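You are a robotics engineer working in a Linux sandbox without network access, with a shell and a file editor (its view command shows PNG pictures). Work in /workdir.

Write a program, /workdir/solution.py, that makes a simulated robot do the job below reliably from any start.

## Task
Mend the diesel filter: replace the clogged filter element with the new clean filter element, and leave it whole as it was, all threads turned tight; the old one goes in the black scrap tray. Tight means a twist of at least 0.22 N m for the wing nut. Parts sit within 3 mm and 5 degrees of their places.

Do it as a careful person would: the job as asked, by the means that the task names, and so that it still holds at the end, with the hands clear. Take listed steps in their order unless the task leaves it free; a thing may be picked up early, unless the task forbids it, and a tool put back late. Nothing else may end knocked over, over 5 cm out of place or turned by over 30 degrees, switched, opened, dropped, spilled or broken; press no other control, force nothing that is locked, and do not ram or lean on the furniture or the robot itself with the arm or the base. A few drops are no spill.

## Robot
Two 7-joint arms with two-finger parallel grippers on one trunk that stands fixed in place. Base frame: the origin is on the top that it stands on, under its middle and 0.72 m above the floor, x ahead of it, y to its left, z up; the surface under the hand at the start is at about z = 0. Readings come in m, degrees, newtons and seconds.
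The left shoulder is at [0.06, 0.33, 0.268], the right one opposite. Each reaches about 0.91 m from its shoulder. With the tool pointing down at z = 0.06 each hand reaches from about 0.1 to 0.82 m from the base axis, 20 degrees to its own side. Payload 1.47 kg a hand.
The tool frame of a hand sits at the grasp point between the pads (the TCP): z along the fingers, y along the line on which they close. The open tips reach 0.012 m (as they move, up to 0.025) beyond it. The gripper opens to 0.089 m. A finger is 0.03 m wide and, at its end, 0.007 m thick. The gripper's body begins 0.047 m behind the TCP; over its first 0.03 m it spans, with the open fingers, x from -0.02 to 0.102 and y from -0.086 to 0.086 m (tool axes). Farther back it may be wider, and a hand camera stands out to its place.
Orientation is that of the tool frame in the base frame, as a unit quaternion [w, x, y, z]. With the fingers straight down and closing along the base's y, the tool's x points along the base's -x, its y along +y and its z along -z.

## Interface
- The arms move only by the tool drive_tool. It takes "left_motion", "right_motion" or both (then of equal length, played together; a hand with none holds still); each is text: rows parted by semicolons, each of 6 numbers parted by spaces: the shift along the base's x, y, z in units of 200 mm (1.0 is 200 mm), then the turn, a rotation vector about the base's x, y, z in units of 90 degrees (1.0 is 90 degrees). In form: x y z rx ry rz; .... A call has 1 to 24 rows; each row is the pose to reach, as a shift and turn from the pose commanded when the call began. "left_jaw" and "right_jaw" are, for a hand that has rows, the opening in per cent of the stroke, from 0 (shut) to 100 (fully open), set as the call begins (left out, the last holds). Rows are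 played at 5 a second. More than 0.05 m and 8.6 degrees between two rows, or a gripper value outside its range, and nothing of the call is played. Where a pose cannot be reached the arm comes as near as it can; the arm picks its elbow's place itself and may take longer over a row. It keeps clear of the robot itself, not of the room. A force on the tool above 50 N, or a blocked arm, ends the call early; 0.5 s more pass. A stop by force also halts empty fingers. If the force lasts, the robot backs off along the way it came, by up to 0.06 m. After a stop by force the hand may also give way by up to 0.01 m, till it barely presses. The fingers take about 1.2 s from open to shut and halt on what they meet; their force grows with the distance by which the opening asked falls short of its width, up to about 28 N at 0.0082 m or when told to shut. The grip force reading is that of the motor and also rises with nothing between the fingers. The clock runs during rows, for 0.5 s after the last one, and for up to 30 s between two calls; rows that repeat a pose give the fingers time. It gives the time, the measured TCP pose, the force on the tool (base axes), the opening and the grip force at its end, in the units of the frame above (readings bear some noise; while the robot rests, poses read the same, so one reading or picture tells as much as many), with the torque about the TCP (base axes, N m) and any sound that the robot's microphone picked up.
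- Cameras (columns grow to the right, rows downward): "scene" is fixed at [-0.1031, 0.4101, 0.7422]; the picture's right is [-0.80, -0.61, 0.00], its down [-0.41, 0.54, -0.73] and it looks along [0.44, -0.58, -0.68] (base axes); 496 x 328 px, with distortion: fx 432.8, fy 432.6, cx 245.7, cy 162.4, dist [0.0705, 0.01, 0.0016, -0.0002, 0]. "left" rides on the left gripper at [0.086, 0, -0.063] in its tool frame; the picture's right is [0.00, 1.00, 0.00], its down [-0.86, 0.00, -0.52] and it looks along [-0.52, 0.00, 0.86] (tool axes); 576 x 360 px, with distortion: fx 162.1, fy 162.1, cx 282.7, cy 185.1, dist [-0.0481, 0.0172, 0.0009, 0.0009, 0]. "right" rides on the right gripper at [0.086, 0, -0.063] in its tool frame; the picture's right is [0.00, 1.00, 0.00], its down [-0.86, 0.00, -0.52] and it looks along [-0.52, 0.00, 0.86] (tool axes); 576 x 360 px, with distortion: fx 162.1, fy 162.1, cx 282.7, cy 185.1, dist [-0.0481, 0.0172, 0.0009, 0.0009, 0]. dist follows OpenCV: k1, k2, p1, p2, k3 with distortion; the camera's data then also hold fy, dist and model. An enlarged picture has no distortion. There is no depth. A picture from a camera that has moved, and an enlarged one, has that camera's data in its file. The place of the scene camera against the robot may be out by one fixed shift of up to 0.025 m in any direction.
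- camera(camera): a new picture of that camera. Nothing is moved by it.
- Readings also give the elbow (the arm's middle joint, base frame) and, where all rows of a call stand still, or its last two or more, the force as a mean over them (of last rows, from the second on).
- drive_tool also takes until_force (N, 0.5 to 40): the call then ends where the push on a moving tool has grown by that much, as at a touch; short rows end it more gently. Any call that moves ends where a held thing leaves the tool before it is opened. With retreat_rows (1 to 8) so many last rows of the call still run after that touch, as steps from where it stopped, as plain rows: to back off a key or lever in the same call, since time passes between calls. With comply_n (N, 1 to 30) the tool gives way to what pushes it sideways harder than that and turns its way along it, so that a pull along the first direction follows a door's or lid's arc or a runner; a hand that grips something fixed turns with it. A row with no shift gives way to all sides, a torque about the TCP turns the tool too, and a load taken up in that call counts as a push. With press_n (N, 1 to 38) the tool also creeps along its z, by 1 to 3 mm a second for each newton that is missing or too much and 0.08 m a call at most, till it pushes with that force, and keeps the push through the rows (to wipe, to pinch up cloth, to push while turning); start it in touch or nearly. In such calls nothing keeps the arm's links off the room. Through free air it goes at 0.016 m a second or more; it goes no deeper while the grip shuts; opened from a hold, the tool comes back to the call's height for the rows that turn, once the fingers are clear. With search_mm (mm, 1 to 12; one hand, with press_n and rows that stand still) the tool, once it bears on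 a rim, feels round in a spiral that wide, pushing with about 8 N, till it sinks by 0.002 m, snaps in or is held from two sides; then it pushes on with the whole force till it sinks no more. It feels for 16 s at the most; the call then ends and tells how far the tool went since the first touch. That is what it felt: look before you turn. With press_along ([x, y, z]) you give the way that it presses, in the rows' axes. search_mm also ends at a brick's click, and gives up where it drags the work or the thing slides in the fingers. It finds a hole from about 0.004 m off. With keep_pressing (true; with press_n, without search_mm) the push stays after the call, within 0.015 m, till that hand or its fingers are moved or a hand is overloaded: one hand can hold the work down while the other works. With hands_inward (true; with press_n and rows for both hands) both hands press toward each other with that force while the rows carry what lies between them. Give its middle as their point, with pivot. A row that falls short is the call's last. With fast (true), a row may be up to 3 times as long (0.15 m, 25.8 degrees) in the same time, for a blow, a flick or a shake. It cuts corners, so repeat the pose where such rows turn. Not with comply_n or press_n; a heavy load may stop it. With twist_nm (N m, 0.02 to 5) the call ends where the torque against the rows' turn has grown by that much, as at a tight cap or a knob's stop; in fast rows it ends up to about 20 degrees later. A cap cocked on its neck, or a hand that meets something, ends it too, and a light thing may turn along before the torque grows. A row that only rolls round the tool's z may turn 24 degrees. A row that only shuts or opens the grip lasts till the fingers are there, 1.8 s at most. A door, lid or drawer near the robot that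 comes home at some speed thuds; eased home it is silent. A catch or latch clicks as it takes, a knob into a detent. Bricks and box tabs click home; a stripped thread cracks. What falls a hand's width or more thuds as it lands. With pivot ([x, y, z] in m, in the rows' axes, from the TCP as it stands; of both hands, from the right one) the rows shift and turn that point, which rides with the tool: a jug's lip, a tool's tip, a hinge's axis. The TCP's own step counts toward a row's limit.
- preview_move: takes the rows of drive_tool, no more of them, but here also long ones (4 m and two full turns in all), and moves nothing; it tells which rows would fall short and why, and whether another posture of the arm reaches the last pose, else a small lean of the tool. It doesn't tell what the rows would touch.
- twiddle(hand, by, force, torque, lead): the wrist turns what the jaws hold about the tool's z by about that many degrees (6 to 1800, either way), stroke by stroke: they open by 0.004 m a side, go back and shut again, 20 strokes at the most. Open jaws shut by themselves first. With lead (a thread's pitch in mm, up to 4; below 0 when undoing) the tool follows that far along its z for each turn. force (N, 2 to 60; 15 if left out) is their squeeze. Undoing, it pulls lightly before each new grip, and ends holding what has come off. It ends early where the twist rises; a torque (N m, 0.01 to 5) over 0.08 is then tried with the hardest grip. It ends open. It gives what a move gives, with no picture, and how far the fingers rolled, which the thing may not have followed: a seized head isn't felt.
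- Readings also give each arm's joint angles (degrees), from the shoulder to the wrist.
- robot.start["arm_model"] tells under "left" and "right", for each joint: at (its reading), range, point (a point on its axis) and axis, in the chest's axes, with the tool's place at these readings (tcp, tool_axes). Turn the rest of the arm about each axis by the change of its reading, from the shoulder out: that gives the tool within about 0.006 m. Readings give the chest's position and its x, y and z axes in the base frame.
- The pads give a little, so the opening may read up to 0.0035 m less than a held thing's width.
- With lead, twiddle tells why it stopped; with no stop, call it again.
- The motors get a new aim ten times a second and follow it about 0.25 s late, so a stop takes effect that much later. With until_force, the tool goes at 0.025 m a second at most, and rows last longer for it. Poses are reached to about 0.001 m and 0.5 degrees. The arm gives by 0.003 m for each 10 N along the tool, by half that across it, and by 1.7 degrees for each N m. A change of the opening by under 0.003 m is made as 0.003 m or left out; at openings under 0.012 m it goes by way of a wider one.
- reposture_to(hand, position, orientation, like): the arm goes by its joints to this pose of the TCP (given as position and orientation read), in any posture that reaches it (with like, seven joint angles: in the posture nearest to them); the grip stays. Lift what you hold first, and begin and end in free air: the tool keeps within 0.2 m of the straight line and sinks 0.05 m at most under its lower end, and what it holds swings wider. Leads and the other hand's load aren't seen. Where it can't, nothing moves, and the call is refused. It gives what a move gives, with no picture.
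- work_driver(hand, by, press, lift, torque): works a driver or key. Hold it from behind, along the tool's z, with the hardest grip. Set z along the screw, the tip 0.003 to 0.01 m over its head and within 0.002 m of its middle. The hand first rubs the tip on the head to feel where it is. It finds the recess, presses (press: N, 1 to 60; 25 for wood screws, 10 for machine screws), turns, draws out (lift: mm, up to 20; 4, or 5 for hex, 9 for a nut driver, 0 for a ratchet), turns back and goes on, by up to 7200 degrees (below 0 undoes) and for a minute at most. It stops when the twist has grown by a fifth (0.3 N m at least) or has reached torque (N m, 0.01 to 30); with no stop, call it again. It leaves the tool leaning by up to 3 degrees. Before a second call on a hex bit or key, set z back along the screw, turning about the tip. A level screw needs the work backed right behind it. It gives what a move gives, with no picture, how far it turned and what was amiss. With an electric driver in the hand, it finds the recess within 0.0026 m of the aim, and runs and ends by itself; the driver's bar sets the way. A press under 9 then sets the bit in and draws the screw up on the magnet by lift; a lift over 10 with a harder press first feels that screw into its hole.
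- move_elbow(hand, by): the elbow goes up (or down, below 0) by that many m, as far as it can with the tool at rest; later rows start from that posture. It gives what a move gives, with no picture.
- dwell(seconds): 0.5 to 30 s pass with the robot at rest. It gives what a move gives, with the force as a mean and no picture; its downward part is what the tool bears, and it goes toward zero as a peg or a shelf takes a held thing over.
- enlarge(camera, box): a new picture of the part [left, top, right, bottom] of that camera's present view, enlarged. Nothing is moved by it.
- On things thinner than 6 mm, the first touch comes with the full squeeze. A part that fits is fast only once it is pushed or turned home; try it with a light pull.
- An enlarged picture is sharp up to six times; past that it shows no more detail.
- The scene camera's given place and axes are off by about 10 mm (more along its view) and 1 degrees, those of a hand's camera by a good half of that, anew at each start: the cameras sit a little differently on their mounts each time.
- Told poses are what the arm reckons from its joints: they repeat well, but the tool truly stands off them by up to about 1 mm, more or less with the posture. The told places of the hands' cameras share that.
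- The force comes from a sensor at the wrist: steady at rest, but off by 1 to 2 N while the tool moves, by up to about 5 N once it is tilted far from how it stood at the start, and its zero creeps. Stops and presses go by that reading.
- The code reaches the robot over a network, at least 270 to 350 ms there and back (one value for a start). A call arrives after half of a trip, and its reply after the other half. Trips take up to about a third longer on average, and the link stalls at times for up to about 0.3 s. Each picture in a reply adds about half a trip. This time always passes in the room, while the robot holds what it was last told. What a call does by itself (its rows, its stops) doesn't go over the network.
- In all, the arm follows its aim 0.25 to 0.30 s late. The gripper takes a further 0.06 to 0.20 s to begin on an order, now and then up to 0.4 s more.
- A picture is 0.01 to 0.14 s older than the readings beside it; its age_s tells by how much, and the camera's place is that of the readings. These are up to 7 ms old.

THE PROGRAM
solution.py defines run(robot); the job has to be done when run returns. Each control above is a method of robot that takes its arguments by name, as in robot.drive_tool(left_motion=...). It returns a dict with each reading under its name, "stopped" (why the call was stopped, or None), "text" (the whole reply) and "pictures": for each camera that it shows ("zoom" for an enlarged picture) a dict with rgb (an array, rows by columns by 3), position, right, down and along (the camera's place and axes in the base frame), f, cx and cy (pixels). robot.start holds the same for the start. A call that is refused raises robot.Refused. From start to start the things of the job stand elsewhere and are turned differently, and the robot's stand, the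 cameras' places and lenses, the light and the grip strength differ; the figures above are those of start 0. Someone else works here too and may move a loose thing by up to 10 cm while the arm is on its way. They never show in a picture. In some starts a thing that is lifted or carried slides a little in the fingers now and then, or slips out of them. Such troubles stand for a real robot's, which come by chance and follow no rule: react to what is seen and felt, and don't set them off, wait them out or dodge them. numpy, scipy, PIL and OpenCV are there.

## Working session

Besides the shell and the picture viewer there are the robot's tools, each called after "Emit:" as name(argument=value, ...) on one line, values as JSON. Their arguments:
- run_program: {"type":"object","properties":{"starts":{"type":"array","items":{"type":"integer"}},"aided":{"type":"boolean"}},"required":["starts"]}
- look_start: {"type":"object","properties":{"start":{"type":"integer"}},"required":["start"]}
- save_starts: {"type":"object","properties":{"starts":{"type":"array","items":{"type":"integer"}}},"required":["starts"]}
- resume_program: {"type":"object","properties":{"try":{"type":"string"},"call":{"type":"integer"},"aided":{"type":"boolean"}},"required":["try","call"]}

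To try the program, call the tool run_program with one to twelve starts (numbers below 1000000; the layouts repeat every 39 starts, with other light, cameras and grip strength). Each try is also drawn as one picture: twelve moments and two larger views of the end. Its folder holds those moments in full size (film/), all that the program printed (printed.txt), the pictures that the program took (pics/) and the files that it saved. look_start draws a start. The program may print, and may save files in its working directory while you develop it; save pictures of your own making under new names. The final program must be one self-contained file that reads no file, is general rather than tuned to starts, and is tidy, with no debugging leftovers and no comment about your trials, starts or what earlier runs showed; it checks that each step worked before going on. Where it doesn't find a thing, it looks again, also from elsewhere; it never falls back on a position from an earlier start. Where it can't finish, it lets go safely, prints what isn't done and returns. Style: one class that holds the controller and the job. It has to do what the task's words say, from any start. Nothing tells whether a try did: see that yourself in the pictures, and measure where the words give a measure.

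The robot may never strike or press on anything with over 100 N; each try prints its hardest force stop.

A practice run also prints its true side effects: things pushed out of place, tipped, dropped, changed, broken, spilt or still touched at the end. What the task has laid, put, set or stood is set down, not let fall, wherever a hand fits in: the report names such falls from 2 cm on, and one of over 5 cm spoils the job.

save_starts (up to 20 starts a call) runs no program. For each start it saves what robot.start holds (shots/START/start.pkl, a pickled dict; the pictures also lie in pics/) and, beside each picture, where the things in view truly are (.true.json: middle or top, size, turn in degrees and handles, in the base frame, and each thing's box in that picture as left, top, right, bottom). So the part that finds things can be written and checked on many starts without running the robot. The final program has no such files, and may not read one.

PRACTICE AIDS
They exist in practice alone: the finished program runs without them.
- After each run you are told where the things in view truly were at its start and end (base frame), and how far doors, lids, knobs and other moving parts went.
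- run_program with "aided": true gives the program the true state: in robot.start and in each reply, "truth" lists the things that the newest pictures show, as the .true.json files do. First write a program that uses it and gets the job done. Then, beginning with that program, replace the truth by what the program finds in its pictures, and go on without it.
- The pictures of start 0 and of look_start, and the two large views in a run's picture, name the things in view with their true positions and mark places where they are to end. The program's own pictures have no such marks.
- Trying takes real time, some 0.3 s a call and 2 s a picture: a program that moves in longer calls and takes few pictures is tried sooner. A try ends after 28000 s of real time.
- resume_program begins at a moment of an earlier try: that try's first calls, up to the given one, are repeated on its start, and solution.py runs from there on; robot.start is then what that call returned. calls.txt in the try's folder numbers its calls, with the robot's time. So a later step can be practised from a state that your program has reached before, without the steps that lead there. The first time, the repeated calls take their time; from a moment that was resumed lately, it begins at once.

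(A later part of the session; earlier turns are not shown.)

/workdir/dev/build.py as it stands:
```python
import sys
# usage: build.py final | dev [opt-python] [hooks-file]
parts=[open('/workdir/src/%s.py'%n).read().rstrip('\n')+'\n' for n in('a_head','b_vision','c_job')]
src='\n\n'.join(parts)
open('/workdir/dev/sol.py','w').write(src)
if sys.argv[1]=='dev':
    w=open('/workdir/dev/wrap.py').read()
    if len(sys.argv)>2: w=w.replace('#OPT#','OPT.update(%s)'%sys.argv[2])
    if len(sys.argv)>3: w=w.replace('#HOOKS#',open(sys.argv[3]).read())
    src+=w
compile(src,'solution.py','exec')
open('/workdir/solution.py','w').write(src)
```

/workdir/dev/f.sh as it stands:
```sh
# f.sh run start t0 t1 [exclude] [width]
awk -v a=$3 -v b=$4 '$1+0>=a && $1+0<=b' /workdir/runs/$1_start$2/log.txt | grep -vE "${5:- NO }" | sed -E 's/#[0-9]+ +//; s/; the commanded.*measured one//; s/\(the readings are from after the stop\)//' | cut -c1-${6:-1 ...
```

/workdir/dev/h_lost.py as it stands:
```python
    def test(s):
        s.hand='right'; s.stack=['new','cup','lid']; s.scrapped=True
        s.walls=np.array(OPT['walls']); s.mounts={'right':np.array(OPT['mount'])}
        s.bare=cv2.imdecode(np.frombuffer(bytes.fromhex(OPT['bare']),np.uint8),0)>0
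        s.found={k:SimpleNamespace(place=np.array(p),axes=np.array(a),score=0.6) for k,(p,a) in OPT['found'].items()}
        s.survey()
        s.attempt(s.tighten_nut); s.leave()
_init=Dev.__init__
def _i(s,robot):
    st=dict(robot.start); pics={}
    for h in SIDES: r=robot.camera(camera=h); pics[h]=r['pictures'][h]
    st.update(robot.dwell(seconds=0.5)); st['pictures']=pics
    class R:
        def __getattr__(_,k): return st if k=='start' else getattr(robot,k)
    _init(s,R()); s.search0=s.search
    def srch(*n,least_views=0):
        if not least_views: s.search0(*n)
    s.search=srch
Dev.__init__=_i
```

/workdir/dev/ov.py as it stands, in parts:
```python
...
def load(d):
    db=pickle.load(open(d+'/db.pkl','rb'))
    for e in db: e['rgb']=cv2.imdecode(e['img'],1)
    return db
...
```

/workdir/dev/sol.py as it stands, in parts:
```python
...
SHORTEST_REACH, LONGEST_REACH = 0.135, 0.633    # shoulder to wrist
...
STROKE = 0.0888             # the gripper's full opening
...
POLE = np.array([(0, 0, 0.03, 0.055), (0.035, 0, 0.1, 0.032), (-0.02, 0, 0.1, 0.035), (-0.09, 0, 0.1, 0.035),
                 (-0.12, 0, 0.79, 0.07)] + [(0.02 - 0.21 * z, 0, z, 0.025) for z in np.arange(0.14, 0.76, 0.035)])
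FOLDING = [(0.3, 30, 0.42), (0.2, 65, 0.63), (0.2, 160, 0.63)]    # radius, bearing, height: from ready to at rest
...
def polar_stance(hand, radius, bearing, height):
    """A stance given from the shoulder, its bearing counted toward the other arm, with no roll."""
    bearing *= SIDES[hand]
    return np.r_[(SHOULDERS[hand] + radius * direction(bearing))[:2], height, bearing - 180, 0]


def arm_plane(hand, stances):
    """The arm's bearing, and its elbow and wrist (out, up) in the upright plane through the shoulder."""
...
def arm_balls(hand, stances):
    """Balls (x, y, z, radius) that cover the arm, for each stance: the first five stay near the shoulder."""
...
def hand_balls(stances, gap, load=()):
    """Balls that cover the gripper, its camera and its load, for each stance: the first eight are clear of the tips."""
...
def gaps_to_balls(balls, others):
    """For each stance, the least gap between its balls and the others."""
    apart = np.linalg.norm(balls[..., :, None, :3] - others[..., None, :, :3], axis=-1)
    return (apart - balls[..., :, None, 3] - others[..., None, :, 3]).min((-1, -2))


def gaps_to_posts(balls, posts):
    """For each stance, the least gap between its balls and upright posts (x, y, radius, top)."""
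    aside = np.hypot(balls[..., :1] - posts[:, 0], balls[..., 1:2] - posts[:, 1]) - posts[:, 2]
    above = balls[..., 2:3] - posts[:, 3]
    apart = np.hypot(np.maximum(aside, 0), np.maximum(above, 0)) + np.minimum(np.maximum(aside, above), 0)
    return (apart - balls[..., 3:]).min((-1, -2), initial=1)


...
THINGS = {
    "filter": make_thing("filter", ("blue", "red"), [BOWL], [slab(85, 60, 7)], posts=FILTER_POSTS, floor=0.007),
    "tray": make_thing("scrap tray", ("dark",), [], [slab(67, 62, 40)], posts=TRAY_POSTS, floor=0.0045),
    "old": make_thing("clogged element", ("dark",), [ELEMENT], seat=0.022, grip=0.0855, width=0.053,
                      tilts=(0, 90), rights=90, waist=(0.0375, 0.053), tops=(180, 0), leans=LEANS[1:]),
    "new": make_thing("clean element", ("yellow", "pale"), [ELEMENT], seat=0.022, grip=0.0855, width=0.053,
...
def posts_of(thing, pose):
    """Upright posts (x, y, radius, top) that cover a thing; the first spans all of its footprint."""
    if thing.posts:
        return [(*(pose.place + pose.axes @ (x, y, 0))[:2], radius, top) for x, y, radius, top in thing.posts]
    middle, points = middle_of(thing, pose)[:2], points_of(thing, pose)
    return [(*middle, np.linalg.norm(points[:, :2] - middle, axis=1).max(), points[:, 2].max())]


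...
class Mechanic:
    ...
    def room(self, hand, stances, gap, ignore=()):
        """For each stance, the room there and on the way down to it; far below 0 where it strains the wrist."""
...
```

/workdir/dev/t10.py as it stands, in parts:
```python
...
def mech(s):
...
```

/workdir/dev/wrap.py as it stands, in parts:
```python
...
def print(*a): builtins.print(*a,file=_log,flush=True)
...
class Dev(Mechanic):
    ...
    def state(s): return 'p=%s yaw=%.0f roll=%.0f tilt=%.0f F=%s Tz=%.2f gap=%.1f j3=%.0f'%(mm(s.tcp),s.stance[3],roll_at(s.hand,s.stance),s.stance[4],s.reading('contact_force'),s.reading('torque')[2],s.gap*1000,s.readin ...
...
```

```bash
cd /workdir && cat src/b_vision.py
```

```text
# ---------------------------------------------------------------- pictures

def make_view(picture, tcp, tool, gap, mount):
    view = SimpleNamespace(picture=picture, tcp=tcp, tool=tool, gap=gap, cache={})
    view.size = np.array(picture["rgb"].shape[1::-1])
    view.image = cv2.GaussianBlur(np.sqrt(picture["rgb"].astype(np.float32) / 255), (0, 0), 0.8)
    return aim(view, mount)


def told_mount(picture, tcp, tool):
    """A mount is a camera's pose in the tool's frame: its position and a rotation vector."""
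    axes = np.array([picture[key] for key in ("right", "down", "along")])
    return np.r_[(picture["position"] - tcp) @ tool, Rotation.from_matrix((axes @ tool).T).as_rotvec()]


def aim(view, mount):
    view.mount, view.eye = mount, view.tcp + view.tool @ mount[:3]
    view.axes = (view.tool @ Rotation.from_rotvec(mount[3:]).as_matrix()).T
    return view


def project(view, points):
    seen = (points - view.eye) @ view.axes.T
    x, y = np.moveaxis(seen[..., :2] / np.maximum(seen[..., 2:], 1e-3), -1, 0)
    picture = view.picture
    if picture.get("dist") is not None:
        k1, k2, p1, p2, k3 = picture["dist"]
        r2 = np.minimum(x * x + y * y, 6.0)
        gain = 1 + r2 * (k1 + r2 * (k2 + r2 * k3))
        x, y = x * gain + 2 * p1 * x * y + p2 * (r2 + 2 * x * x), y * gain + p1 * (r2 + 2 * y * y) + 2 * p2 * x * y
    return np.stack([picture["cx"] + picture["f"] * x, picture["cy"] + picture.get("fy", picture["f"]) * y], -1)


def on_level(view, pixel, height):
    """Where the ray through a pixel meets the level plane at that height."""
    picture = view.picture
    lens = np.array([[picture["f"], 0, picture["cx"]], [0, picture.get("fy", picture["f"]), picture["cy"]], [0, 0, 1]])
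    dist = None if picture.get("dist") is None else np.array(picture["dist"], float)
    ray = np.r_[cv2.undistortPoints(np.array([[pixel]], float), lens, dist)[0, 0], 1] @ view.axes
    return view.eye + ray * (height - view.eye[2]) / min(ray[2], -1e-3)


def sample(image, pixels):
    pixels = np.clip(pixels, -10, 5000).astype(np.float32)
    return cv2.remap(image, pixels[..., 0], pixels[..., 1], cv2.INTER_LINEAR)


def square(size):
    return np.ones((size, size), np.uint8)


def colours(view):
    """Masks of the colours in a view, judged against the green of the bench."""
    if "colours" not in view.cache:
        logs = np.log(cv2.GaussianBlur(view.picture["rgb"].astype(np.float32), (0, 0), 0.9) + 4)
        tones = np.dstack([logs[..., 0] - logs[..., 1], logs[..., 2] - logs[..., 1], logs[..., 1]])
        green = (tones[..., 0] + tones[..., 1] < -0.25) & (abs(tones[..., 0] - tones[..., 1]) < 0.4)
        bench_tone = np.median(tones[green], 0) if green.sum() > 500 else (-0.22, -0.22, 4.6)
        red, blue, light = np.moveaxis(tones - bench_tone, -1, 0)
        bench = (red + blue < 0.26) & (abs(red - blue) < 0.3)
        grey = ~bench & (red - blue > -0.45) & (red - blue < 0.6)
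        masks = dict(bench=bench, grey=grey, dark=grey & (light < -0.15), pale=grey & (light > 0),
                     blue=blue - red > 0.55, red=(red > 0.85) & (red + blue > 0.3),
                     yellow=(red - blue > 0.65) & (red + blue <= 0.3))
        view.cache["colours"] = {name: mask.astype(np.uint8) for name, mask in masks.items()}
    return view.cache["colours"]


def silhouette(view, thing, pose):
    """The mask of a thing's convex outline, and the area of that outline, also beyond the picture."""
    hull = cv2.convexHull(np.clip(project(view, points_of(thing, pose)), -2000, 2000).astype(np.int32))
    return cv2.fillConvexPoly(np.zeros(view.size[::-1], np.uint8), hull, 1), max(cv2.contourArea(hull), 1)


def colour_share(view, thing, pose):
    """The share of a thing's outline that is filled with its own colours."""
    inside, area = silhouette(view, thing, pose)
    return sum((colours(view)[colour] & inside).sum() for colour in thing.colours) / area


def patches(view, thing, known, covered):
    """Where the middle of a thing may be: at patches of its colours, of about its size, that are no part of the known
    things and have bench or those things round them. To part a thing from a like-coloured one that it has fallen
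    against, further passes cut out the covered points of the bench, and whatever is broad."""
    masks, found = colours(view), []
    ground, taken, cut = masks["bench"].astype(float), np.zeros_like(masks["bench"]), np.zeros_like(masks["bench"])
    columns, rows = np.clip(project(view, covered), 0, view.size - 1).round().astype(int).T
    cut[rows, columns] = 1
    for name, pose in known.items():
        inside = cv2.dilate(silhouette(view, THINGS[name], pose)[0], square(5))
        ground = np.maximum(ground, 0.4 * inside)
        if name != "filter":
            taken |= inside & (masks["dark"] if name == "tray" else 1)
    full = max(2 * thing.radius, thing.height) * 2 * thing.radius
    broad = cv2.morphologyEx(1 - masks["bench"], cv2.MORPH_OPEN, cv2.getStructuringElement(cv2.MORPH_ELLIPSE, (21, 21)))
    for colour, left_out in product(thing.colours, (0, cv2.dilate(cut, square(5)), broad)):
        mask = cv2.morphologyEx(masks[colour] & (1 - (taken | left_out)), cv2.MORPH_CLOSE, square(3))
        count, labels, stats, centres = cv2.connectedComponentsWithStats(mask)
        for label in np.flatnonzero(stats[1:count, cv2.CC_STAT_AREA] >= 10) + 1:
            point = on_level(view, centres[label], 0.005 if colour == "blue" else 0.55 * thing.height)
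            area = stats[label, cv2.CC_STAT_AREA] * ((point - view.eye) @ view.axes[2] / view.picture["f"]) ** 2
            to_arm = min(np.linalg.norm((point - shoulder)[:2]) for shoulder in SHOULDERS.values())
            if 0.04 * full < area < 2.5 * full and point[0] > -0.02 and 0.11 < to_arm < 0.75:
                patch = (labels == label).astype(np.uint8)
                ring = cv2.dilate(patch, square(15)) > cv2.dilate(patch, square(7))
                merit = ground[ring].mean() * min(area / (0.25 * full), 1)
                if merit > 0.03:
                    found.append((merit, point))
    return spread_out([point for _, point in sorted(found, key=lambda patch: -patch[0])], thing.radius, 10)


def bare_bench(view, points):
    return sample(cv2.morphologyEx(colours(view)["bench"], cv2.MORPH_OPEN, square(7)), project(view, points)) > 0


def find_walls(bare):
    """The two walls of the corner, as the square pair of lines that the bench runs along: rows of nx, ny, offset."""
    bare = cv2.morphologyEx(bare.astype(np.uint8), cv2.MORPH_OPEN, square(3))
    _, labels, stats, _ = cv2.connectedComponentsWithStats(bare)
    cells = MAP[(labels > 0) & (stats[labels, cv2.CC_STAT_AREA] > 400)][:, :2]
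    if len(cells) == 0:
        raise RuntimeError("the bench is not to be seen")

    def corner(angle):
        normals = direction(np.array([angle, angle - 90]))[:, :2]
        depth = cells @ normals.T
        return np.sum(depth > depth.max(0) - 0.025), np.c_[normals, np.sort(depth, 0)[-20] + 0.005]

    return max((corner(angle) for angle in range(-20, 66)), key=lambda found: found[0])[1]


# ---------------------------------------------------------------- fitting shapes to pictures

def outline(view, body, place, axes):
    """The edges of a body that the view sees: points and directions, in the body's frame."""
    eye = (view.eye - place) @ axes
    points, tangents, n1, n2 = body.edges.transpose(1, 0, 2)
    front1, front2 = (np.sum((eye - points) * normal, 1) > 0 for normal in (n1, n2))
    keep = (front1 != front2) | (front1 & (np.sum(n1 * n2, 1) < 0.8))
    points, tangents = [points[keep]], [tangents[keep]]

    r, z, nr, nz = body.walls.T
    cosine = (nr * r - nz * (eye[2] - z)) / (nr * np.hypot(*eye[:2]) + 1e-12)
    keep = abs(cosine) < 1
    for side in (-1, 1):
        out = direction(heading(eye) + side * np.degrees(np.arccos(cosine[keep])))
        points.append(out * r[keep, None] + UP * z[keep, None])
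        tangents.append(UP * nr[keep, None] - out * nz[keep, None])
    points, tangents = np.concatenate(points), np.concatenate(tangents)

    rays = points[:, None] + unit(eye - points)[:, None] * np.geomspace(0.001, 0.14, 40)[:, None]
    rows, columns = (np.clip(length / SECTION_CELL + 0.5, 0, size - 1).astype(int)
                     for length, size in zip((rays[..., 2], np.hypot(rays[..., 0], rays[..., 1])), body.section.shape))
    hidden = (body.section[rows, columns] > 0) & (rays[..., 2] > 0)
    for planes in body.planes:
        hidden |= (rays @ planes[:, :3].T + planes[:, 3]).max(-1) < -0.0002
    x, y, z = np.moveaxis((rays @ axes.T + place - view.tcp) @ view.tool, -1, 0)
    hidden |= (abs(x) < 0.017) & (z < FINGER_TIPS) & (z > -0.06) & (abs(abs(y) - view.gap / 2 - 0.006) < 0.0068)
    pixels = project(view, points @ axes.T + place)
    keep = ~hidden.any(1) & ((pixels > 4) & (pixels < view.size - 5)).all(1)
    return points[keep], tangents[keep]


def seen_edges(view, body, place, axes):
    """The visible edge points of a body, with their pixels and the normals to them in the picture."""
    points, tangents = outline(view, body, place, axes)
    world = points @ axes.T + place
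    pixels = project(view, world)
    along = unit(project(view, world + 1e-4 * tangents @ axes.T) - pixels)
    return points, pixels, along[:, ::-1] * (-1, 1)


def edge_field(view, blur):
    """For each pixel, the direction of the colour edge there, as a double-angle vector of length up to 1."""
    if blur not in view.cache:
        gx, gy = (cv2.Sobel(view.image, -1, *order, scale=1 / 8) for order in ((1, 0), (0, 1)))
        xx, yy, xy = (gx * gx).sum(2), (gy * gy).sum(2), (gx * gy).sum(2)
        field = np.dstack([xx - yy, 2 * xy]) / (xx + yy + 0.02 ** 2)[..., None]
        view.cache[blur] = cv2.GaussianBlur(field, (0, 0), blur)
    return view.cache[blur]


def agreement(view, body, place, axes, shifts=((0, 0, 0),), blur=0.7):
    """How well the picture's edges bear the body out (up to 1), for each shift of its place. Edges that all run
    one way, as those of any straight thing do, count for nothing."""
    points, _, normals = seen_edges(view, body, place, axes)
    if len(points) < 40:
        return np.zeros(len(shifts))
    thin = slice(None, None, 1 + len(points) // 250)
    expected = direction(2 * heading(normals[thin]))[:, :2]
    field = sample(edge_field(view, blur), project(view, points[thin] @ axes.T + place + np.array(shifts)[:, None]))
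    return np.mean(np.sum(field * (expected - expected.mean(0)), 2), 1)


def match_edges(view, body, place, axes, reach):
    """For each edge point of the body, the picture's edge within so many pixels, with a weight."""
    points, pixels, normals = seen_edges(view, body, place, axes)
    if len(points) == 0:
        return points, pixels, normals, np.zeros(0)
    steps = np.arange(-reach - 1, reach + 1.01, 0.5)
    lines = pixels[:, None] + steps[:, None] * normals[:, None]
    shades = sum(sample(view.image, lines + k * normals[:, None, ::-1] * (-1, 1)) for k in (-1, 0, 1)) / 3
    slope = np.linalg.norm(shades[:, 2:] - shades[:, :-2], axis=2)
    before, here, after = slope[:, :-2], slope[:, 1:-1], slope[:, 2:]
    merit = np.minimum(here, 0.06) * (here >= before) * (here > after) * np.exp(-(steps[2:-2] / reach) ** 2)
    best = np.arange(len(points)), merit.argmax(1)
    bend = np.maximum(2 * here[best] - before[best] - after[best], 1e-6)
    offset = steps[2:-2][best[1]] + np.clip(0.25 * (after[best] - before[best]) / bend, -0.25, 0.25)
    weight = np.clip((here[best] - 0.008) / 0.03, 0, 1) * (merit[best] > 0)
    return points, pixels + offset[:, None] * normals, normals, weight


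def misfit(view, matches, place, axes):
    points, pixels, normals, weight = matches
    return np.sum((project(view, points @ axes.T + place) - pixels) * normals, 1) * weight


def refine(view, body, place, axes, slack, reaches=(4, 3, 2)):
    """Fit a pose to the edges. Slack is how far it may give: along x, y, z in m, and about them in degrees."""
    slack = np.array(slack, float)
    free = np.flatnonzero(slack)

    def moved(x):
        change = np.zeros(6)
        change[free] = x * slack[free]
        return place + change[:3], Rotation.from_rotvec(change[3:], degrees=True).as_matrix() @ axes

    def residuals(x, matches):
        return np.r_[misfit(view, matches, *moved(x)), x]

    x = np.zeros(len(free))
    for reach in reaches:
        matches = match_edges(view, body, *moved(x), reach)
        x = least_squares(residuals, x, args=(matches,), loss="cauchy", f_scale=reach / 3, max_nfev=12).x
    fit = make_pose(*moved(x))
    fit.score = agreement(view, body, fit.place, fit.axes)[0]
    if not body.planes:
        fit.axes = turned_like(fit.axes, axes)
    return fit


def locate(view, body, poses, reach, slack, lifts=(0,)):
    """Search round each pose, sideways within reach and at the given lifts, then refine the best finds."""
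    pixel = np.linalg.norm(poses[0][0] - view.eye) / view.picture["f"]
    step, kept = (reach / 10, 8) if len(poses) > 200 else (max(2 * pixel, reach / 16), 3)
    line = np.arange(-round(reach / step), round(reach / step) + 1) * step
    shifts = np.array([(x, y, z) for x in line for y in line for z in lifts])
    blur = round(max(1.5, 0.6 * step / pixel))
    finds = []
    for place, axes in poses:
        scores = agreement(view, body, place, axes, shifts, blur)
        finds.append((scores.max(), place + shifts[scores.argmax()], axes))
    finds.sort(key=lambda find: -find[0])
    fits = [refine(view, body, place, axes, slack, (2 * blur + 2,) * 2 + (4, 3, 2)) for _, place, axes in finds[:kept]]
    return max(fits, key=lambda fit: fit.score)


def calibrate(views, body, place, axes):
    """The camera's true mount, and the pose of a standing body, from several views of that body."""
    told = views[0].mount
    slack, lifts = (0.02, 0.02, 0.01, 1, 1, 6), (-0.008, 0, 0.008)
    fits = [locate(view, body, [(place, axes)], 0.02, slack, lifts) for view in views]
    poses = [(fit.place, fit.axes) for fit in fits]
    scale = np.array([0.005] * 3 + [0.01] * 3 + [0.02, 0.02, 10])

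    def unpack(x):
        for view in views:
            aim(view, told + x[:6] * scale[:6])
        return place + np.r_[x[6:8] * scale[6:8], 0], turn(UP, x[8] * scale[8]) @ axes

    def residuals(x, matches):
        pose = unpack(x)
        return np.concatenate([misfit(view, match, *pose) for view, match in zip(views, matches)] + [x])

    x = np.zeros(9)
    for reach in (3, 4, 3, 2):
        matches = [match_edges(view, body, *pose, reach) for view, pose in zip(views, poses)]
        x = least_squares(residuals, x, args=(matches,), loss="cauchy", f_scale=reach / 3, max_nfev=25).x
        poses = [unpack(x)] * len(views)
    score = min(agreement(view, body, *poses[0])[0] for view in views)
    return views[0].mount, SimpleNamespace(place=poses[0][0], axes=poses[0][1], score=score)
```

```bash
cd /workdir && sh dev/f.sh 036 131 715 960 | cut -c1-200; echo; sh dev/f.sh 036 133 660 760 | cut -c1-200; echo; sh dev/f.sh 036 135 735 800 | cut -c1-200
```

```text
 715 slip_on_stud
 720 KEY heard thud
 720 STOP stopped in row 3 (left hand): the held thing left the tool
 720 FAIL slip_on_stud the part has slipped from the fingers p=[303.1 -9.4 268.2] yaw=-194 roll=-41 tilt=0 F=[ 0.4 -0.1  0.5] Tz=0.00 gap=0.0 j3=6
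 720 back_off
 723 put_on nut
 734 recognise nut
 734 fit[70] nut ok s=0.58 c=0.80 [226.6 -233.8 14.1] y4 t123 err=[-0.8 -1.4 -0.2] tilt=122
 734 choose nut {'right': (35, -107), 'left': (35, 1)}
 734 use left
 734 fetch nut
 734 pick_up nut
 734 hold moving [227.4 -245.9 32.6] roll -44 tilt 0 release 0 merit -1.9
 747 fit[71] nut ok s=0.43 c=0.71 [226.7 -232.3 14.1] y4 t123 err=[-0.6 0.1 -0.2] tilt=122
 747 fit[71] nut ok s=0.43 c=0.71 [226.7 -232.3 14.1] y4 t123 err=[-0.6 0.1 -0.2] tilt=122
 760 feel 3 to z 32.6 free p=[227.3 -244.8 32.2] yaw=-210 roll=-44 tilt=0 F=[0.1 0.1 0.2] Tz=0.00 gap=70.0 j3=14
 764 shut p=[228.5 -244.3 35.2] yaw=-210 roll=-44 tilt=0 F=[0.7 2.  4.7] Tz=-0.01 gap=12.7 j3=14
 766 set_aside
 766 easiest left [312.0 -91.9 35.2] roll -50 tilt 0 merit 35
 766 set_down
 776 feel 6 to z 55.2 free p=[311.7 -91.5 55.2] yaw=-189 roll=-50 tilt=0 F=[ 0.1 -0.2  0. ] Tz=0.00 gap=12.5 j3=11
 779 feel 2.5 to z 27.2 TOUCH p=[312.6 -91.9 35.5] yaw=-189 roll=-50 tilt=0 F=[ 0.2 -0.1  0.5] Tz=0.00 gap=12.5 j3=10
 783 fit[72] nut ok s=0.52 c=0.73 [314.7 -85.2 9.0] y-11 t90 err=[-0.5 0.5 -0.0] tilt=90
 783 choose nut {'right': (35, -107), 'left': (35, 1)}
 783 use left
 783 fetch nut
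 783 pick_up nut
 783 hold righting [311.9 -99.3 23.1] roll 42 tilt 0 release 60 merit 35.0
 796 fit[73] nut ok s=0.47 c=0.64 [314.1 -85.9 9.0] y-11 t90 err=[-1.1 -0.2 -0.0] tilt=90
 796 fit[73] nut ok s=0.34 c=0.65 [316.5 -84.8 14.1] y-20 t123 err=[0.2 3.1 -1.2] tilt=90
 796 fit[73] nut ok s=0.47 c=0.64 [314.1 -85.9 9.0] y-11 t90 err=[-1.1 -0.2 -0.0] tilt=90
 804 feel 3 to z 23.1 free p=[311.4 -100.0 23.1] yaw=-281 roll=41 tilt=-0 F=[ 0.1 -0.1  0.2] Tz=0.00 gap=69.6 j3=16
 806 shut p=[311.5 -99.6 23.6] yaw=-281 roll=41 tilt=-0 F=[-0.3  0.3  3. ] Tz=-0.01 gap=44.8 j3=16
 807 set_aside
 807 easiest left [304.2 -80.1 23.8] roll 0 tilt 60 merit -15
 807 set_down
 815 swung p=[304.0 -79.8 210.8] yaw=-239 roll=-0 tilt=60 F=[ 0.3  0.  -1. ] Tz=-0.03 gap=44.8 j3=-1 [ 60.4  -3.4  -1.1 163.4   0.2 -40.   -0.2]
 821 KEY the left forearm leant on something, up to 19 N 
 821 STOP stopped in row 16 (left hand): the arm was blocked
 821 FAIL set_down stopped in row 16 (left hand): the arm was blocked p=[304.9 -79.2 46.5] yaw=-239 roll=0 tilt=60 F=[ 0.6 -0.6 -0.4] Tz=-0.03 gap=44.8 j3=0
 821 back_off
 821 TIGHT -30 left [304.9 -79.2 46.5] [-239.2   60. ]
 827 swung p=[305.3 -79.0 211.9] yaw=-239 roll=0 tilt=0 F=[ 0.3  0.5 -0.3] Tz=0.00 gap=44.8 j3=3 [ 56.4   2.3   2.7 117.   -0.1  60.7   0.1]
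 832 put_on nut
 832 set_aside
 832 easiest left [275.0 -99.7 23.8] roll 0 tilt 60 merit -12
 832 set_down
 841 swung p=[275.1 -99.9 211.4] yaw=-243 roll=-0 tilt=60 F=[ 0.2 -0.1 -1.1] Tz=-0.02 gap=44.8 j3=5 [ 58.4  -2.8   4.9 162.6  -0.4 -40.1   0.6]
 847 feel 6 to z 43.8 free p=[274.3 -100.2 43.9] yaw=-243 roll=-0 tilt=60 F=[ 0.4  0.1 -0.8] Tz=-0.03 gap=44.8 j3=1
 849 KEY the left forearm leant on something, up to 25 N 
 849 STOP stopped in row 6 (left hand): the arm was blocked (forearm on something outside)
 849 FAIL set_down stopped in row 6 (left hand): the arm was blocked (forearm on something outside) p=[274.3 -99.4 33.4] yaw=-243 roll=-0 tilt=60 F=[ 0.2 -0.2 -0.9] Tz=-0.01 gap=44.8 j3=1
 849 back_off
 849 TIGHT -30 left [274.3 -99.4 33.4] [-243.3   60.1]
 852 KEY the left forearm leant on something, up to 6 N 
 855 swung p=[273.4 -99.2 211.4] yaw=-243 roll=-0 tilt=0 F=[ 0.3 -0.1  0. ] Tz=-0.01 gap=44.8 j3=4 [ 59.4   2.9   4.3 116.4  -0.4  60.8   0.5]
 860 put_on nut
 860 set_aside
 860 easiest left [276.1 -249.2 23.8] roll 0 tilt 60 merit -14
 860 set_down
 870 swung p=[275.8 -249.0 211.1] yaw=-250 roll=0 tilt=60 F=[ 0.3 -0.1 -0.9] Tz=-0.02 gap=44.8 j3=-1 [ 70.   16.8  -0.9 134.7  -1.5 -31.3   1.3]
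 876 feel 6 to z 43.8 free p=[276.0 -249.4 43.3] yaw=-249 roll=-0 tilt=60 F=[ 0.4 -0.1 -0.9] Tz=-0.03 gap=44.8 j3=0
 878 feel 2.5 to z 15.8 TOUCH p=[276.0 -249.7 24.9] yaw=-250 roll=0 tilt=60 F=[ 0.3 -0.4 -0.2] Tz=0.00 gap=44.8 j3=0
 882 fit[74] nut ok s=0.54 c=0.48 [277.0 -250.7 0.0] y3 t0 err=[-0.0 0.3 -0.5] tilt=0
 882 choose nut {'right': (35, -107), 'left': (35, 1)}
 882 use left
 882 fetch nut
 882 pick_up nut
 882 hold fitting [277.0 -250.7 26.5] roll -72 tilt 0 release 0 merit 35.0
 892 swung p=[258.9 -204.4 204.6] yaw=-249 roll=-0 tilt=-0 F=[ 0.  -0.1  0.2] Tz=0.00 gap=65.2 j3=-0 [69.6 20.3 -0.1 94.4  0.1 65.4  0. ]
 897 fit[75] nut ok s=0.53 c=0.54 [277.2 -250.7 0.0] y2 t0 err=[0.2 0.3 -0.5] tilt=0
 905 feel 3 to z 26.5 free p=[277.0 -250.4 26.5] yaw=-178 roll=-72 tilt=0 F=[ 0.2 -0.3  0.2] Tz=0.01 gap=43.3 j3=-7
 907 shut p=[277.0 -250.4 26.5] yaw=-178 roll=-72 tilt=0 F=[0.  0.  0.4] Tz=0.01 gap=18.1 j3=-7
 907 fit[76] nut ok s=0.60 c=0.50 [276.6 -250.3 0.0] y3 t0 err=[-0.4 -0.3 -0.5] tilt=0
 907 load [-0.4 -0.1 26.5]
 909 slip_on_stud
 917 fit[77] filter ok s=0.51 c=0.55 [279.6 111.7 0.0] y34 t0 err=[0.6 0.7 -0.0] tilt=0
 917 fit[78] nut ok s=0.55 c=0.82 [245.6 80.3 181.9] y46 t0 err=[-0.3 0.3 -0.6] tilt=0
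 917 load [-0.5 -0.1 26.5]
 925 feel 4 to z 163.0 TOUCH p=[279.7 111.8 169.1] yaw=-135 roll=-90 tilt=-0 F=[ 0.  -0.2  0.6] Tz=0.00 gap=18.1 j3=-19
 926 feel 7 to z 163.0 TOUCH p=[279.7 111.8 169.1] yaw=-135 roll=-90 tilt=-0 F=[-0.4  0.2  0.6] Tz=-0.02 gap=18.1 j3=-19
 926 fit[79] nut ok s=0.51 c=0.76 [279.0 111.3 142.6] y44 t0 err=[0.0 0.3 0.1] tilt=0
 926 load [-0.8 -0.1 26.5]
 934 elbow [ 63.3 -34.  -14.9 140.5  -8.7  73.   58.1]
 938 elbow [ 62.6 -34.3 -14.5 140.6  -8.3  73.2  12.9]
 939 fit[80] filter ok s=0.38 c=0.53 [279.6 112.0 0.0] y35 t0 err=[0.6 1.0 -0.0] tilt=0
 939 fit[80] nut ok s=0.52 c=0.69 [279.6 112.0 142.8] y44 t0 err=[0.6 1.0 0.3] tilt=0
 939 tighten_nut
 939 put_on nut
 944 fit[81] filter ok s=0.37 c=0.53 [279.8 111.4 0.0] y35 t0 err=[0.8 0.4 -0.0] tilt=0
 944 fit[81] nut ok s=0.55 c=0.68 [279.8 111.4 143.0] y44 t0 err=[0.8 0.4 0.5] tilt=0
 948 fit[82] filter ok s=0.34 c=0.53 [279.7 111.4 0.0] y35 t0 err=[0.7 0.4 -0.0] tilt=0
 948 fit[82] nut ok s=0.53 c=0.67 [279.7 111.4 143.0] y44 t0 err=[0.7 0.4 0.5] tilt=0
 956 feel 3 to z 169.5 free p=[279.9 111.2 169.4] yaw=-136 roll=-89 tilt=-0 F=[ 0.2 -0.2  0.5] Tz=0.01 gap=58.0 j3=-0
 958 shut p=[279.6 111.4 169.5] yaw=-136 roll=-89 tilt=-0 F=[-1.3  1.5  0.6] Tz=0.00 gap=18.1 j3=-0

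 661 elbow [ 19.6 -47.9  -8.5 148.3  -6.4  79.6 -93.4]
 662 fit[67] filter ok s=0.57 c=0.66 [290.7 -254.4 0.0] y45 t0 err=[-0.3 0.6 -0.0] tilt=0
 662 fit[68] nut ok s=0.57 c=0.73 [304.7 -297.5 182.1] y108 t0 err=[0.6 -0.5 -0.4] tilt=0
 662 load [-1.1 0.1 26.7]
 672 feel 4 to z 163.3 TOUCH p=[290.6 -253.8 177.1] yaw=-72 roll=-90 tilt=0 F=[-0.4 -0.7  0.5] Tz=0.00 gap=18.1 j3=-5
 673 feel 7 to z 163.3 TOUCH p=[291.0 -253.9 176.9] yaw=-72 roll=-90 tilt=0 F=[-0.5 -0.3 -0.1] Tz=0.00 gap=18.1 j3=-5
 673 fit[69] nut ok s=0.56 c=0.77 [291.4 -254.8 150.2] y108 t0 err=[0.4 -0.8 -0.3] tilt=1
 673 load [-1.1 0.2 26.7]
 690 SPIRAL 4 ): it sank and bears again, or is held from two sides; the commanded pose is now t [[-0.0028, -0.0016, -0.0005]] [0.288, -0.257, 0.076]
 691 feel 4 to z 163.3 TOUCH p=[287.9 -256.0 168.7] yaw=-71 roll=-91 tilt=0 F=[-0.3  0.3  0.7] Tz=0.00 gap=18.1 j3=-5
 693 feel 7 to z 163.3 TOUCH p=[288.0 -255.9 168.7] yaw=-72 roll=-90 tilt=0 F=[-0.8  0.1  0.6] Tz=0.01 gap=18.1 j3=-5
 693 fit[70] nut ok s=0.60 c=0.81 [288.6 -257.7 142.0] y107 t0 err=[0.6 -0.7 -0.5] tilt=0
 693 load [-1.9 0.1 26.7]
 703 elbow [  9.3 -48.6   6.3 149.4   4.9  79.1  -7.3]
 705 fit[71] filter ok s=0.52 c=0.52 [288.0 -256.1 0.0] y45 t0 err=[-0.0 0.9 -0.0] tilt=0
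 705 fit[71] nut ok s=0.48 c=0.66 [288.0 -256.1 142.6] y108 t0 err=[-0.0 0.9 0.1] tilt=0
 705 tighten_nut
 705 put_on nut
 710 fit[72] filter ok s=0.50 c=0.51 [287.8 -256.0 0.0] y47 t0 err=[-0.2 1.0 -0.0] tilt=0
 710 fit[72] nut ok s=0.48 c=0.66 [287.8 -256.0 142.6] y108 t0 err=[-0.2 1.0 0.1] tilt=0
 715 fit[73] filter ok s=0.51 c=0.51 [287.7 -256.1 0.0] y45 t0 err=[-0.3 0.9 -0.0] tilt=0
 715 fit[73] nut ok s=0.47 c=0.66 [287.7 -256.1 142.5] y108 t0 err=[-0.3 0.9 0.0] tilt=0
 723 feel 3 to z 169.0 free p=[287.7 -256.1 169.1] yaw=-72 roll=-90 tilt=0 F=[-0.5  0.2  0.2] Tz=0.01 gap=58.1 j3=-13
 725 shut p=[288.0 -256.0 169.3] yaw=-72 roll=-90 tilt=0 F=[0.6 0.5 0.3] Tz=0.00 gap=18.1 j3=-13
 730 wind -180 False p=[288.2 -256.7 168.7] yaw=-252 roll=90 tilt=0 F=[ 2.4 -2.8  0.8] Tz=0.04 gap=18.1 j3=26
 735 fit[74] filter ok s=0.53 c=0.56 [287.9 -256.2 0.0] y46 t0 err=[-0.1 0.8 -0.0] tilt=0
 735 fit[74] nut ok s=0.57 c=0.72 [287.9 -256.2 142.6] y108 t0 err=[-0.1 0.8 1.1] tilt=0
 741 shut p=[288.0 -256.0 169.2] yaw=-72 roll=-90 tilt=0 F=[ 0.7  0.7 -0.3] Tz=0.01 gap=18.1 j3=-14
 747 wind -180 False p=[288.0 -256.8 168.6] yaw=-252 roll=90 tilt=0 F=[ 1.8 -2.5  0.2] Tz=0.04 gap=18.1 j3=26
 751 fit[75] filter ok s=0.52 c=0.56 [287.7 -256.2 0.0] y46 t0 err=[-0.3 -0.2 -0.0] tilt=0
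 751 fit[75] nut ok s=0.57 c=0.72 [287.7 -256.2 142.0] y108 t0 err=[-0.3 -0.2 0.5] tilt=0
 756 shut p=[287.8 -256.2 168.4] yaw=-72 roll=-90 tilt=-0 F=[-0.3  0.2  0. ] Tz=0.00 gap=18.1 j3=-13

 740 feel 4 to z 163.1 TOUCH p=[202.1 104.9 177.1] yaw=-18 roll=-90 tilt=0 F=[-0.5  0.1  0.8] Tz=0.01 gap=18.0 j3=26
 741 feel 7 to z 163.1 TOUCH p=[202.1 104.8 176.7] yaw=-18 roll=-90 tilt=0 F=[ 0.  -0.3 -0.2] Tz=0.00 gap=18.0 j3=26
 741 fit[66] nut ok s=0.57 c=0.73 [202.2 104.8 150.1] y162 t0 err=[0.2 -0.2 0.6] tilt=1
 741 load [-0.2 -0.1 26.6]
 760 SPIRAL 4  [[-0.0001, -0.003, -0.0014]] [0.202, 0.102, 0.076]
 762 feel 4 to z 163.1 TOUCH p=[201.9 101.3 167.6] yaw=-19 roll=-90 tilt=-0 F=[ 0.9  2.7 -0.8] Tz=-0.01 gap=18.0 j3=26
 764 feel 7 to z 163.1 TOUCH p=[202.0 101.4 167.6] yaw=-18 roll=-90 tilt=0 F=[0.4 0.3 0.3] Tz=0.00 gap=18.0 j3=26
 764 fit[67] nut ok s=0.61 c=0.83 [202.1 101.5 142.6] y164 t0 err=[0.1 -0.5 0.1] tilt=0
 764 load [-0.2 0.0 25.0]
 774 fit[68] filter ok s=0.49 c=0.51 [201.0 101.7 0.0] y54 t0 err=[-1.0 -0.3 -0.0] tilt=0
 774 fit[68] nut ok s=0.51 c=0.77 [201.0 101.7 142.7] y164 t0 err=[-1.0 -0.3 0.2] tilt=0
 774 tighten_nut
 774 put_on nut
 780 fit[69] filter ok s=0.50 c=0.50 [201.0 101.5 0.0] y54 t0 err=[-1.0 -0.5 -0.0] tilt=0
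 780 fit[69] nut ok s=0.50 c=0.76 [201.0 101.5 142.6] y164 t0 err=[-1.0 -0.5 0.1] tilt=0
 784 fit[70] filter ok s=0.52 c=0.50 [201.0 102.1 0.0] y54 t0 err=[-1.0 0.1 -0.0] tilt=0
 784 fit[70] nut ok s=0.51 c=0.75 [201.0 102.1 142.6] y164 t0 err=[-1.0 0.1 0.1] tilt=0
 792 feel 3 to z 169.1 free p=[201.0 102.4 169.6] yaw=-16 roll=-92 tilt=-0 F=[-0.6  0.2 -0.1] Tz=0.01 gap=58.0 j3=30
 794 shut p=[200.9 101.9 169.6] yaw=-16 roll=-92 tilt=-0 F=[-1.1 -2.3  0.2] Tz=0.00 gap=18.0 j3=30
 800 wind -180 False p=[201.9 101.7 169.0] yaw=-196 roll=88 tilt=0 F=[ 2.1 -2.1  0.5] Tz=0.03 gap=18.0 j3=29
```

```bash
cd /workdir && sh dev/f.sh 036 128 600 850 | cut -c1-170 | grep -v " NO "; echo; sh dev/f.sh 036 134 20 230 | cut -c1-170| grep -v " NO "; cat dev/f.sh; cat dev/mk_lost.py
```

```text
 603 fit[57] nut ok s=0.56 c=0.54 [359.2 129.7 0.0] y66 t0 err=[-1.8 -0.3 -0.5] tilt=0
 611 feel 3 to z 26.5 free p=[359.6 130.1 26.1] yaw=-114 roll=-9 tilt=-0 F=[-0.1 -0.6  0.1] Tz=0.01 gap=42.4 j3=13
 616 shut p=[359.6 130.0 26.5] yaw=-114 roll=-9 tilt=-0 F=[-0.3 -0.2  0.2] Tz=0.00 gap=0.0 j3=13
 616 FAIL pick_up the fingers have missed their hold p=[359.6 130.0 26.5] yaw=-114 roll=-9 tilt=-0 F=[-0.3 -0.2  0.2] Tz=0.00 gap=0.0 j3=13
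 616 back_off
 618 TIGHT -29 right [359.6 130.0 26.4] [-114.1   -0.1]
 621 put_on nut
 621 choose nut {'right': (35, 2), 'left': (35, 15)}
 621 use left
 638 calibrate_camera
 663 mount [-5.1 0.3 -3.6 -3.4 13.6 4.2] score 0.59 err=[0.5 1.0 -0.0] tilt=0
 663 fetch nut
 663 pick_up nut
 663 hold fitting [359.2 129.7 26.5] roll 80 tilt 0 release 0 merit 35.0
 674 FAIL pick_up the wing nut is not where it was p=[358.6 129.2 81.5] yaw=-294 roll=80 tilt=-0 F=[-0.3 -1.1  0.5] Tz=0.00 gap=42.8 j3=-7
 674 back_off
 694 put_on nut
 706 recognise nut
 706 fit[67] nut ok s=0.46 c=0.56 [353.9 200.9 0.0] y71 t0 err=[-0.1 -0.1 -0.5] tilt=0
 706 fit[67] nut ok s=0.33 c=0.35 [354.4 193.4 23.0] y-150 t180 err=[0.4 -7.6 -0.5] tilt=0
 706 choose nut {'right': (35, 2), 'left': (35, 15)}
 706 use left
 706 fetch nut
 706 pick_up nut
 706 hold fitting [353.9 200.9 26.5] roll 85 tilt 0 release 0 merit 35.0
 816 fit[81] nut ok s=0.55 c=0.57 [353.7 201.9 0.0] y71 t0 err=[-0.3 0.9 -0.5] tilt=0
 824 feel 3 to z 26.5 free p=[353.6 201.8 26.3] yaw=-289 roll=86 tilt=-0 F=[ 0.  -1.1  0.7] Tz=0.00 gap=42.8 j3=-5
 826 shut p=[353.4 201.9 26.1] yaw=-289 roll=86 tilt=-0 F=[-0.2 -1.1  1. ] Tz=0.00 gap=18.1 j3=-5
 826 fit[82] nut ok s=0.54 c=0.51 [353.4 202.4 -0.0] y71 t0 err=[0.4 1.4 -0.5] tilt=0
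 826 load [-0.4 0.0 26.1]
 829 slip_on_stud
 838 elbow [ 30.7 -25.   22.5 132.6  10.   71.1  30. ]
 841 elbow [ 36.7 -22.9  31.1 129.5  12.4  70.9  85.7]
 843 fit[83] filter ok s=0.48 c=0.74 [213.2 -10.9 0.0] y105 t0 err=[1.2 1.1 -0.0] tilt=0
 843 fit[84] nut ok s=0.44 c=0.71 [170.8 -28.5 181.9] y-156 t0 err=[-1.1 0.5 -0.6] tilt=1
 843 load [-0.5 -0.1 26.1]

  56 recognise filter
  56 fit[15] filter ok s=0.41 c=0.72 [148.3 -144.2 0.0] y63 t0 err=[0.3 5.8 0.0] tilt=0
  56 recognise new
  56 fit[18] new ok s=0.40 c=0.86 [298.9 -224.1 0.0] y-0 t0 err=[-4.1 8.9 -0.5] tilt=0
  56 fit[19] new ok s=0.38 c=0.87 [298.9 -224.2 0.0] y-0 t0 err=[-4.1 8.8 -0.5] tilt=0
  89 recognise filter
  89 fit[26] filter ok s=0.35 c=0.64 [154.4 -158.5 0.0] y62 t0 err=[6.4 -8.5 0.0] tilt=0
  89 recognise new
  89 fit[27] new ok s=0.39 c=0.85 [302.4 -240.2 0.0] y-0 t0 err=[-0.6 -7.2 -0.5] tilt=0
  89 fit[27] new ok s=0.48 c=0.69 [288.3 -232.9 29.6] y0 t18 err=[-2.9 -1.5 27.2] tilt=0
 128 elbow [ 39.3 -21.   16.7  99.6   6.3 100.8  56. ]
 128 recognise filter
 128 fit[38] filter ok s=0.44 c=0.74 [149.5 -147.6 0.0] y64 t0 err=[1.5 2.4 -0.0] tilt=0
 128 recognise new
 128 fit[40] new ok s=0.41 c=0.87 [297.5 -229.3 0.0] y-0 t0 err=[-5.5 3.7 -0.5] tilt=0
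 128 fit[41] new ok s=0.40 c=0.87 [297.5 -229.3 0.0] y0 t0 err=[-5.5 3.7 -0.5] tilt=0
 149 recognise new
 149 fit[46] new ok s=0.48 c=0.85 [306.4 -236.0 0.0] y-0 t0 err=[3.4 -3.0 -0.5] tilt=0
 149 fit[49] new ok s=0.46 c=0.85 [306.6 -235.8 0.0] y0 t0 err=[3.6 -2.8 -0.5] tilt=0
 149 take_off nut
 149 choose nut {'right': (35, 35), 'left': (-9, -39)}
 149 use right
 149 calibrate_camera
 182 elbow [ 81.9 -60.4   2.1 148.5   1.9  91.9  19. ]
 189 elbow [ 58.2 -58.9   4.2 161.1   3.9  78.   85.5]
 198 elbow [ 79.8 -59.7 -10.5 153.6  -8.9  85.5  11.3]
 201 elbow [ 76.4 -60.3 -10.5 163.6  -9.2  76.2   9.5]
 207 elbow [ 68.8 -54.3 -13.6 151.  -10.8  83.  -46.7]
 210 elbow [ 57.8 -53.1  -7.  161.2  -6.2  71.7 -53.4]
 215 mount [4.0 0.3 -18.2 10.2 -2.9 0.2] score 0.52 err=[0.0 -0.0 -0.0] tilt=0
 215 unscrew_nut
 225 elbow [ 55.4 -59.5   5.7 154.    4.7  85.2  -2.3]
 226 fit[62] filter ok s=0.54 c=0.50 [148.2 -150.3 0.0] y66 t0 err=[0.2 -0.3 -0.0] tilt=0
 226 fit[62] nut ok s=0.42 c=0.69 [148.2 -150.3 135.4] y65 t0 err=[0.2 -0.3 -0.1] tilt=0
# f.sh run start t0 t1 [exclude] [width]
awk -v a=$3 -v b=$4 '$1+0>=a && $1+0<=b' /workdir/runs/$1_start$2/log.txt | grep -vE "${5:- NO }" | sed -E 's/#[0-9]+ +//; s/; the commanded.*measured one//; s/\(the readings are from after the stop\)//' | cut -c1-${6:-190}
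import sys,pickle,subprocess; sys.path.insert(0,'/workdir/dev')
import numpy as np, cv2
st=pickle.load(open('/workdir/runs/027_start42/state.pkl','rb'))
opt=dict(main='test',jpg=1,walls=st['walls'].tolist(),mount=st['mounts']['right'].tolist(),bare=cv2.imencode('.png',st['bare'].astype(np.uint8)*255)[1].tobytes().hex(),
 found={k:(v.place.tolist(),v.axes.tolist()) for k,v in st['found'].items() if k!='nut'})
print({k:v for k,v in opt['found'].items()})
subprocess.run(['python3','/workdir/dev/build.py','dev',repr(opt),'/workdir/dev/h_lost.py'])
```

```bash
cd /workdir && cat > dev/t19.py <<'E'
import sys; sys.path.insert(0,'/workdir/dev')
from t10 import *
m,th=mech(131%39)
st=pickle.load(open('runs/036_start131/state.pkl','rb'))
for k,v in st.items(): setattr(m,k,v)
m.hand='left'; m.stack=['new','cup','lid']
print({k:v.place for k,v in m.found.items()})
def terms(self,hand,stances,gap):
        arm, grip = arm_balls(hand, stances), hand_balls(stances, gap, [])
        balls = np.concatenate([arm[:, 5:], grip], 1)
        other = "left" if hand == "right" else "right"
        rest = polar_stance(other, *FOLDING[-1])[None]
        posts = self.leaflet + [post for name, pose in self.found.items() if name not in [*self.stack]
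                                for post in posts_of(THINGS[name], pose)]
        posts += [(*self.found["filter"].place[:2], part.radius, part.seat + part.height + 0.008)
                      for part in map(THINGS.get, self.stack)]
        to_walls = (self.walls[:, 2] - balls[..., :2] @ self.walls[:, :2].T - balls[..., 3:]).min((1, 2))
        span = np.linalg.norm(arm_plane(hand, stances)[2], axis=1)
        print(dict(wall=to_walls,posts=gaps_to_posts(balls, np.reshape(posts, (-1, 4))),pole=gaps_to_balls(balls, POLE) - 0.01,other=gaps_to_balls(balls, np.vstack([arm_balls(other, rest)[0], hand_balls(rest, STROKE)[0]])) - 0.04,
          selfc=gaps_to_balls(np.concatenate([arm[:, -2:], grip], 1), arm[:, :5]) + 0.01,bench=(balls[:, :15, 2] - balls[:, :15, 3]).min(1) + 0.01,short=span - SHORTEST_REACH,long=LONGEST_REACH - span))
        return balls
for p in [(304.2,-80.1,23.8,-239),(304.9,-79.2,46.5,-239),(275,-99.7,23.8,-243),(274.3,-99.4,33.4,-243),(276.1,-249.2,23.8,-249.5)]:
    s=np.array([[*np.array(p[:3])/1000,p[3],60]])
    b=terms(m,'left',s,0.07); print(p,m.room('left',s,0.07))
    if p[2]>30: print(b[0,:11]); print([gaps_to_posts(b[:,i:i+1],np.array([(*m.found['filter'].place[:2],0.039,0.143)]))[0].round(3) for i in range(11)])
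E
python3 dev/t19.py; ls runs/036_start131/film
```

```text
{'tray': array([ 0.123, -0.155,  0.   ]), 'old': array([ 0.135, -0.13 ,  0.004]), 'filter': array([0.28 , 0.112, 0.   ])}
{'wall': array([0.39]), 'posts': array([-0.005]), 'pole': array([0.107]), 'other': array([0.185]), 'selfc': array([0.132]), 'bench': array([0.039]), 'short': array([0.158]), 'long': array([0.34])}
(304.2, -80.1, 23.8, -239) [-0.014]
{'wall': array([0.389]), 'posts': array([-0.006]), 'pole': array([0.109]), 'other': array([0.187]), 'selfc': array([0.135]), 'bench': array([0.062]), 'short': array([0.144]), 'long': array([0.354])}
(304.9, -79.2, 46.5, -239) [-0.015]
[[ 0.137  0.201  0.39   0.06 ]
 [ 0.179  0.131  0.455  0.052]
 [ 0.243  0.17   0.455  0.05 ]
 [ 0.186  0.138  0.315  0.06 ]
 [ 0.223  0.163  0.192  0.045]
 [ 0.24   0.175  0.104  0.04 ]
 [ 0.175  0.137  0.104  0.045]
 [ 0.298 -0.067  0.154  0.02 ]
 [ 0.271 -0.023  0.153  0.016]
 [ 0.225  0.054  0.137  0.047]
 [ 0.193  0.106  0.172  0.047]]
[np.float64(0.218), np.float64(0.267), np.float64(0.264), np.float64(0.121), np.float64(0.017), np.float64(-0.004), np.float64(0.023), np.float64(0.121), np.float64(0.081), np.float64(-0.006), np.float64(0.009)]
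{'wall': array([0.414]), 'posts': array([-0.01]), 'pole': array([0.085]), 'other': array([0.159]), 'selfc': array([0.135]), 'bench': array([0.039]), 'short': array([0.16]), 'long': array([0.338])}
(275, -99.7, 23.8, -243) [-0.01]
{'wall': array([0.415]), 'posts': array([-0.009]), 'pole': array([0.086]), 'other': array([0.158]), 'selfc': array([0.136]), 'bench': array([0.049]), 'short': array([0.154]), 'long': array([0.344])}
(274.3, -99.4, 33.4, -243) [-0.009]
[[ 0.129  0.189  0.381  0.06 ]
 [ 0.166  0.113  0.442  0.052]
 [ 0.234  0.146  0.442  0.05 ]
 [ 0.173  0.122  0.301  0.06 ]
 [ 0.211  0.146  0.179  0.045]
 [ 0.228  0.158  0.091  0.04 ]
 [ 0.161  0.125  0.091  0.045]
 [ 0.268 -0.087  0.141  0.02 ]
 [ 0.245 -0.041  0.14   0.016]
 [ 0.204  0.039  0.123  0.047]
 [ 0.176  0.094  0.158  0.047]]
[np.float64(0.211), np.float64(0.256), np.float64(0.249), np.float64(0.113), np.float64(0.007), np.float64(-0.009), np.float64(0.036), np.float64(0.14), np.float64(0.102), np.float64(0.019), np.float64(0.021)]
{'wall': array([0.288]), 'posts': array([0.001]), 'pole': array([0.068]), 'other': array([0.053]), 'selfc': array([0.272]), 'bench': array([0.039]), 'short': array([0.276]), 'long': array([0.222])}
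(276.1, -249.2, 23.8, -249.5) [-0.013]
00_0s.png
01_39s.png
02_91s.png
03_131s.png
04_183s.png
05_287s.png
06_399s.png
07_617s.png
08_725s.png
09_849s.png
10_1050s.png
11_1211s.png
```

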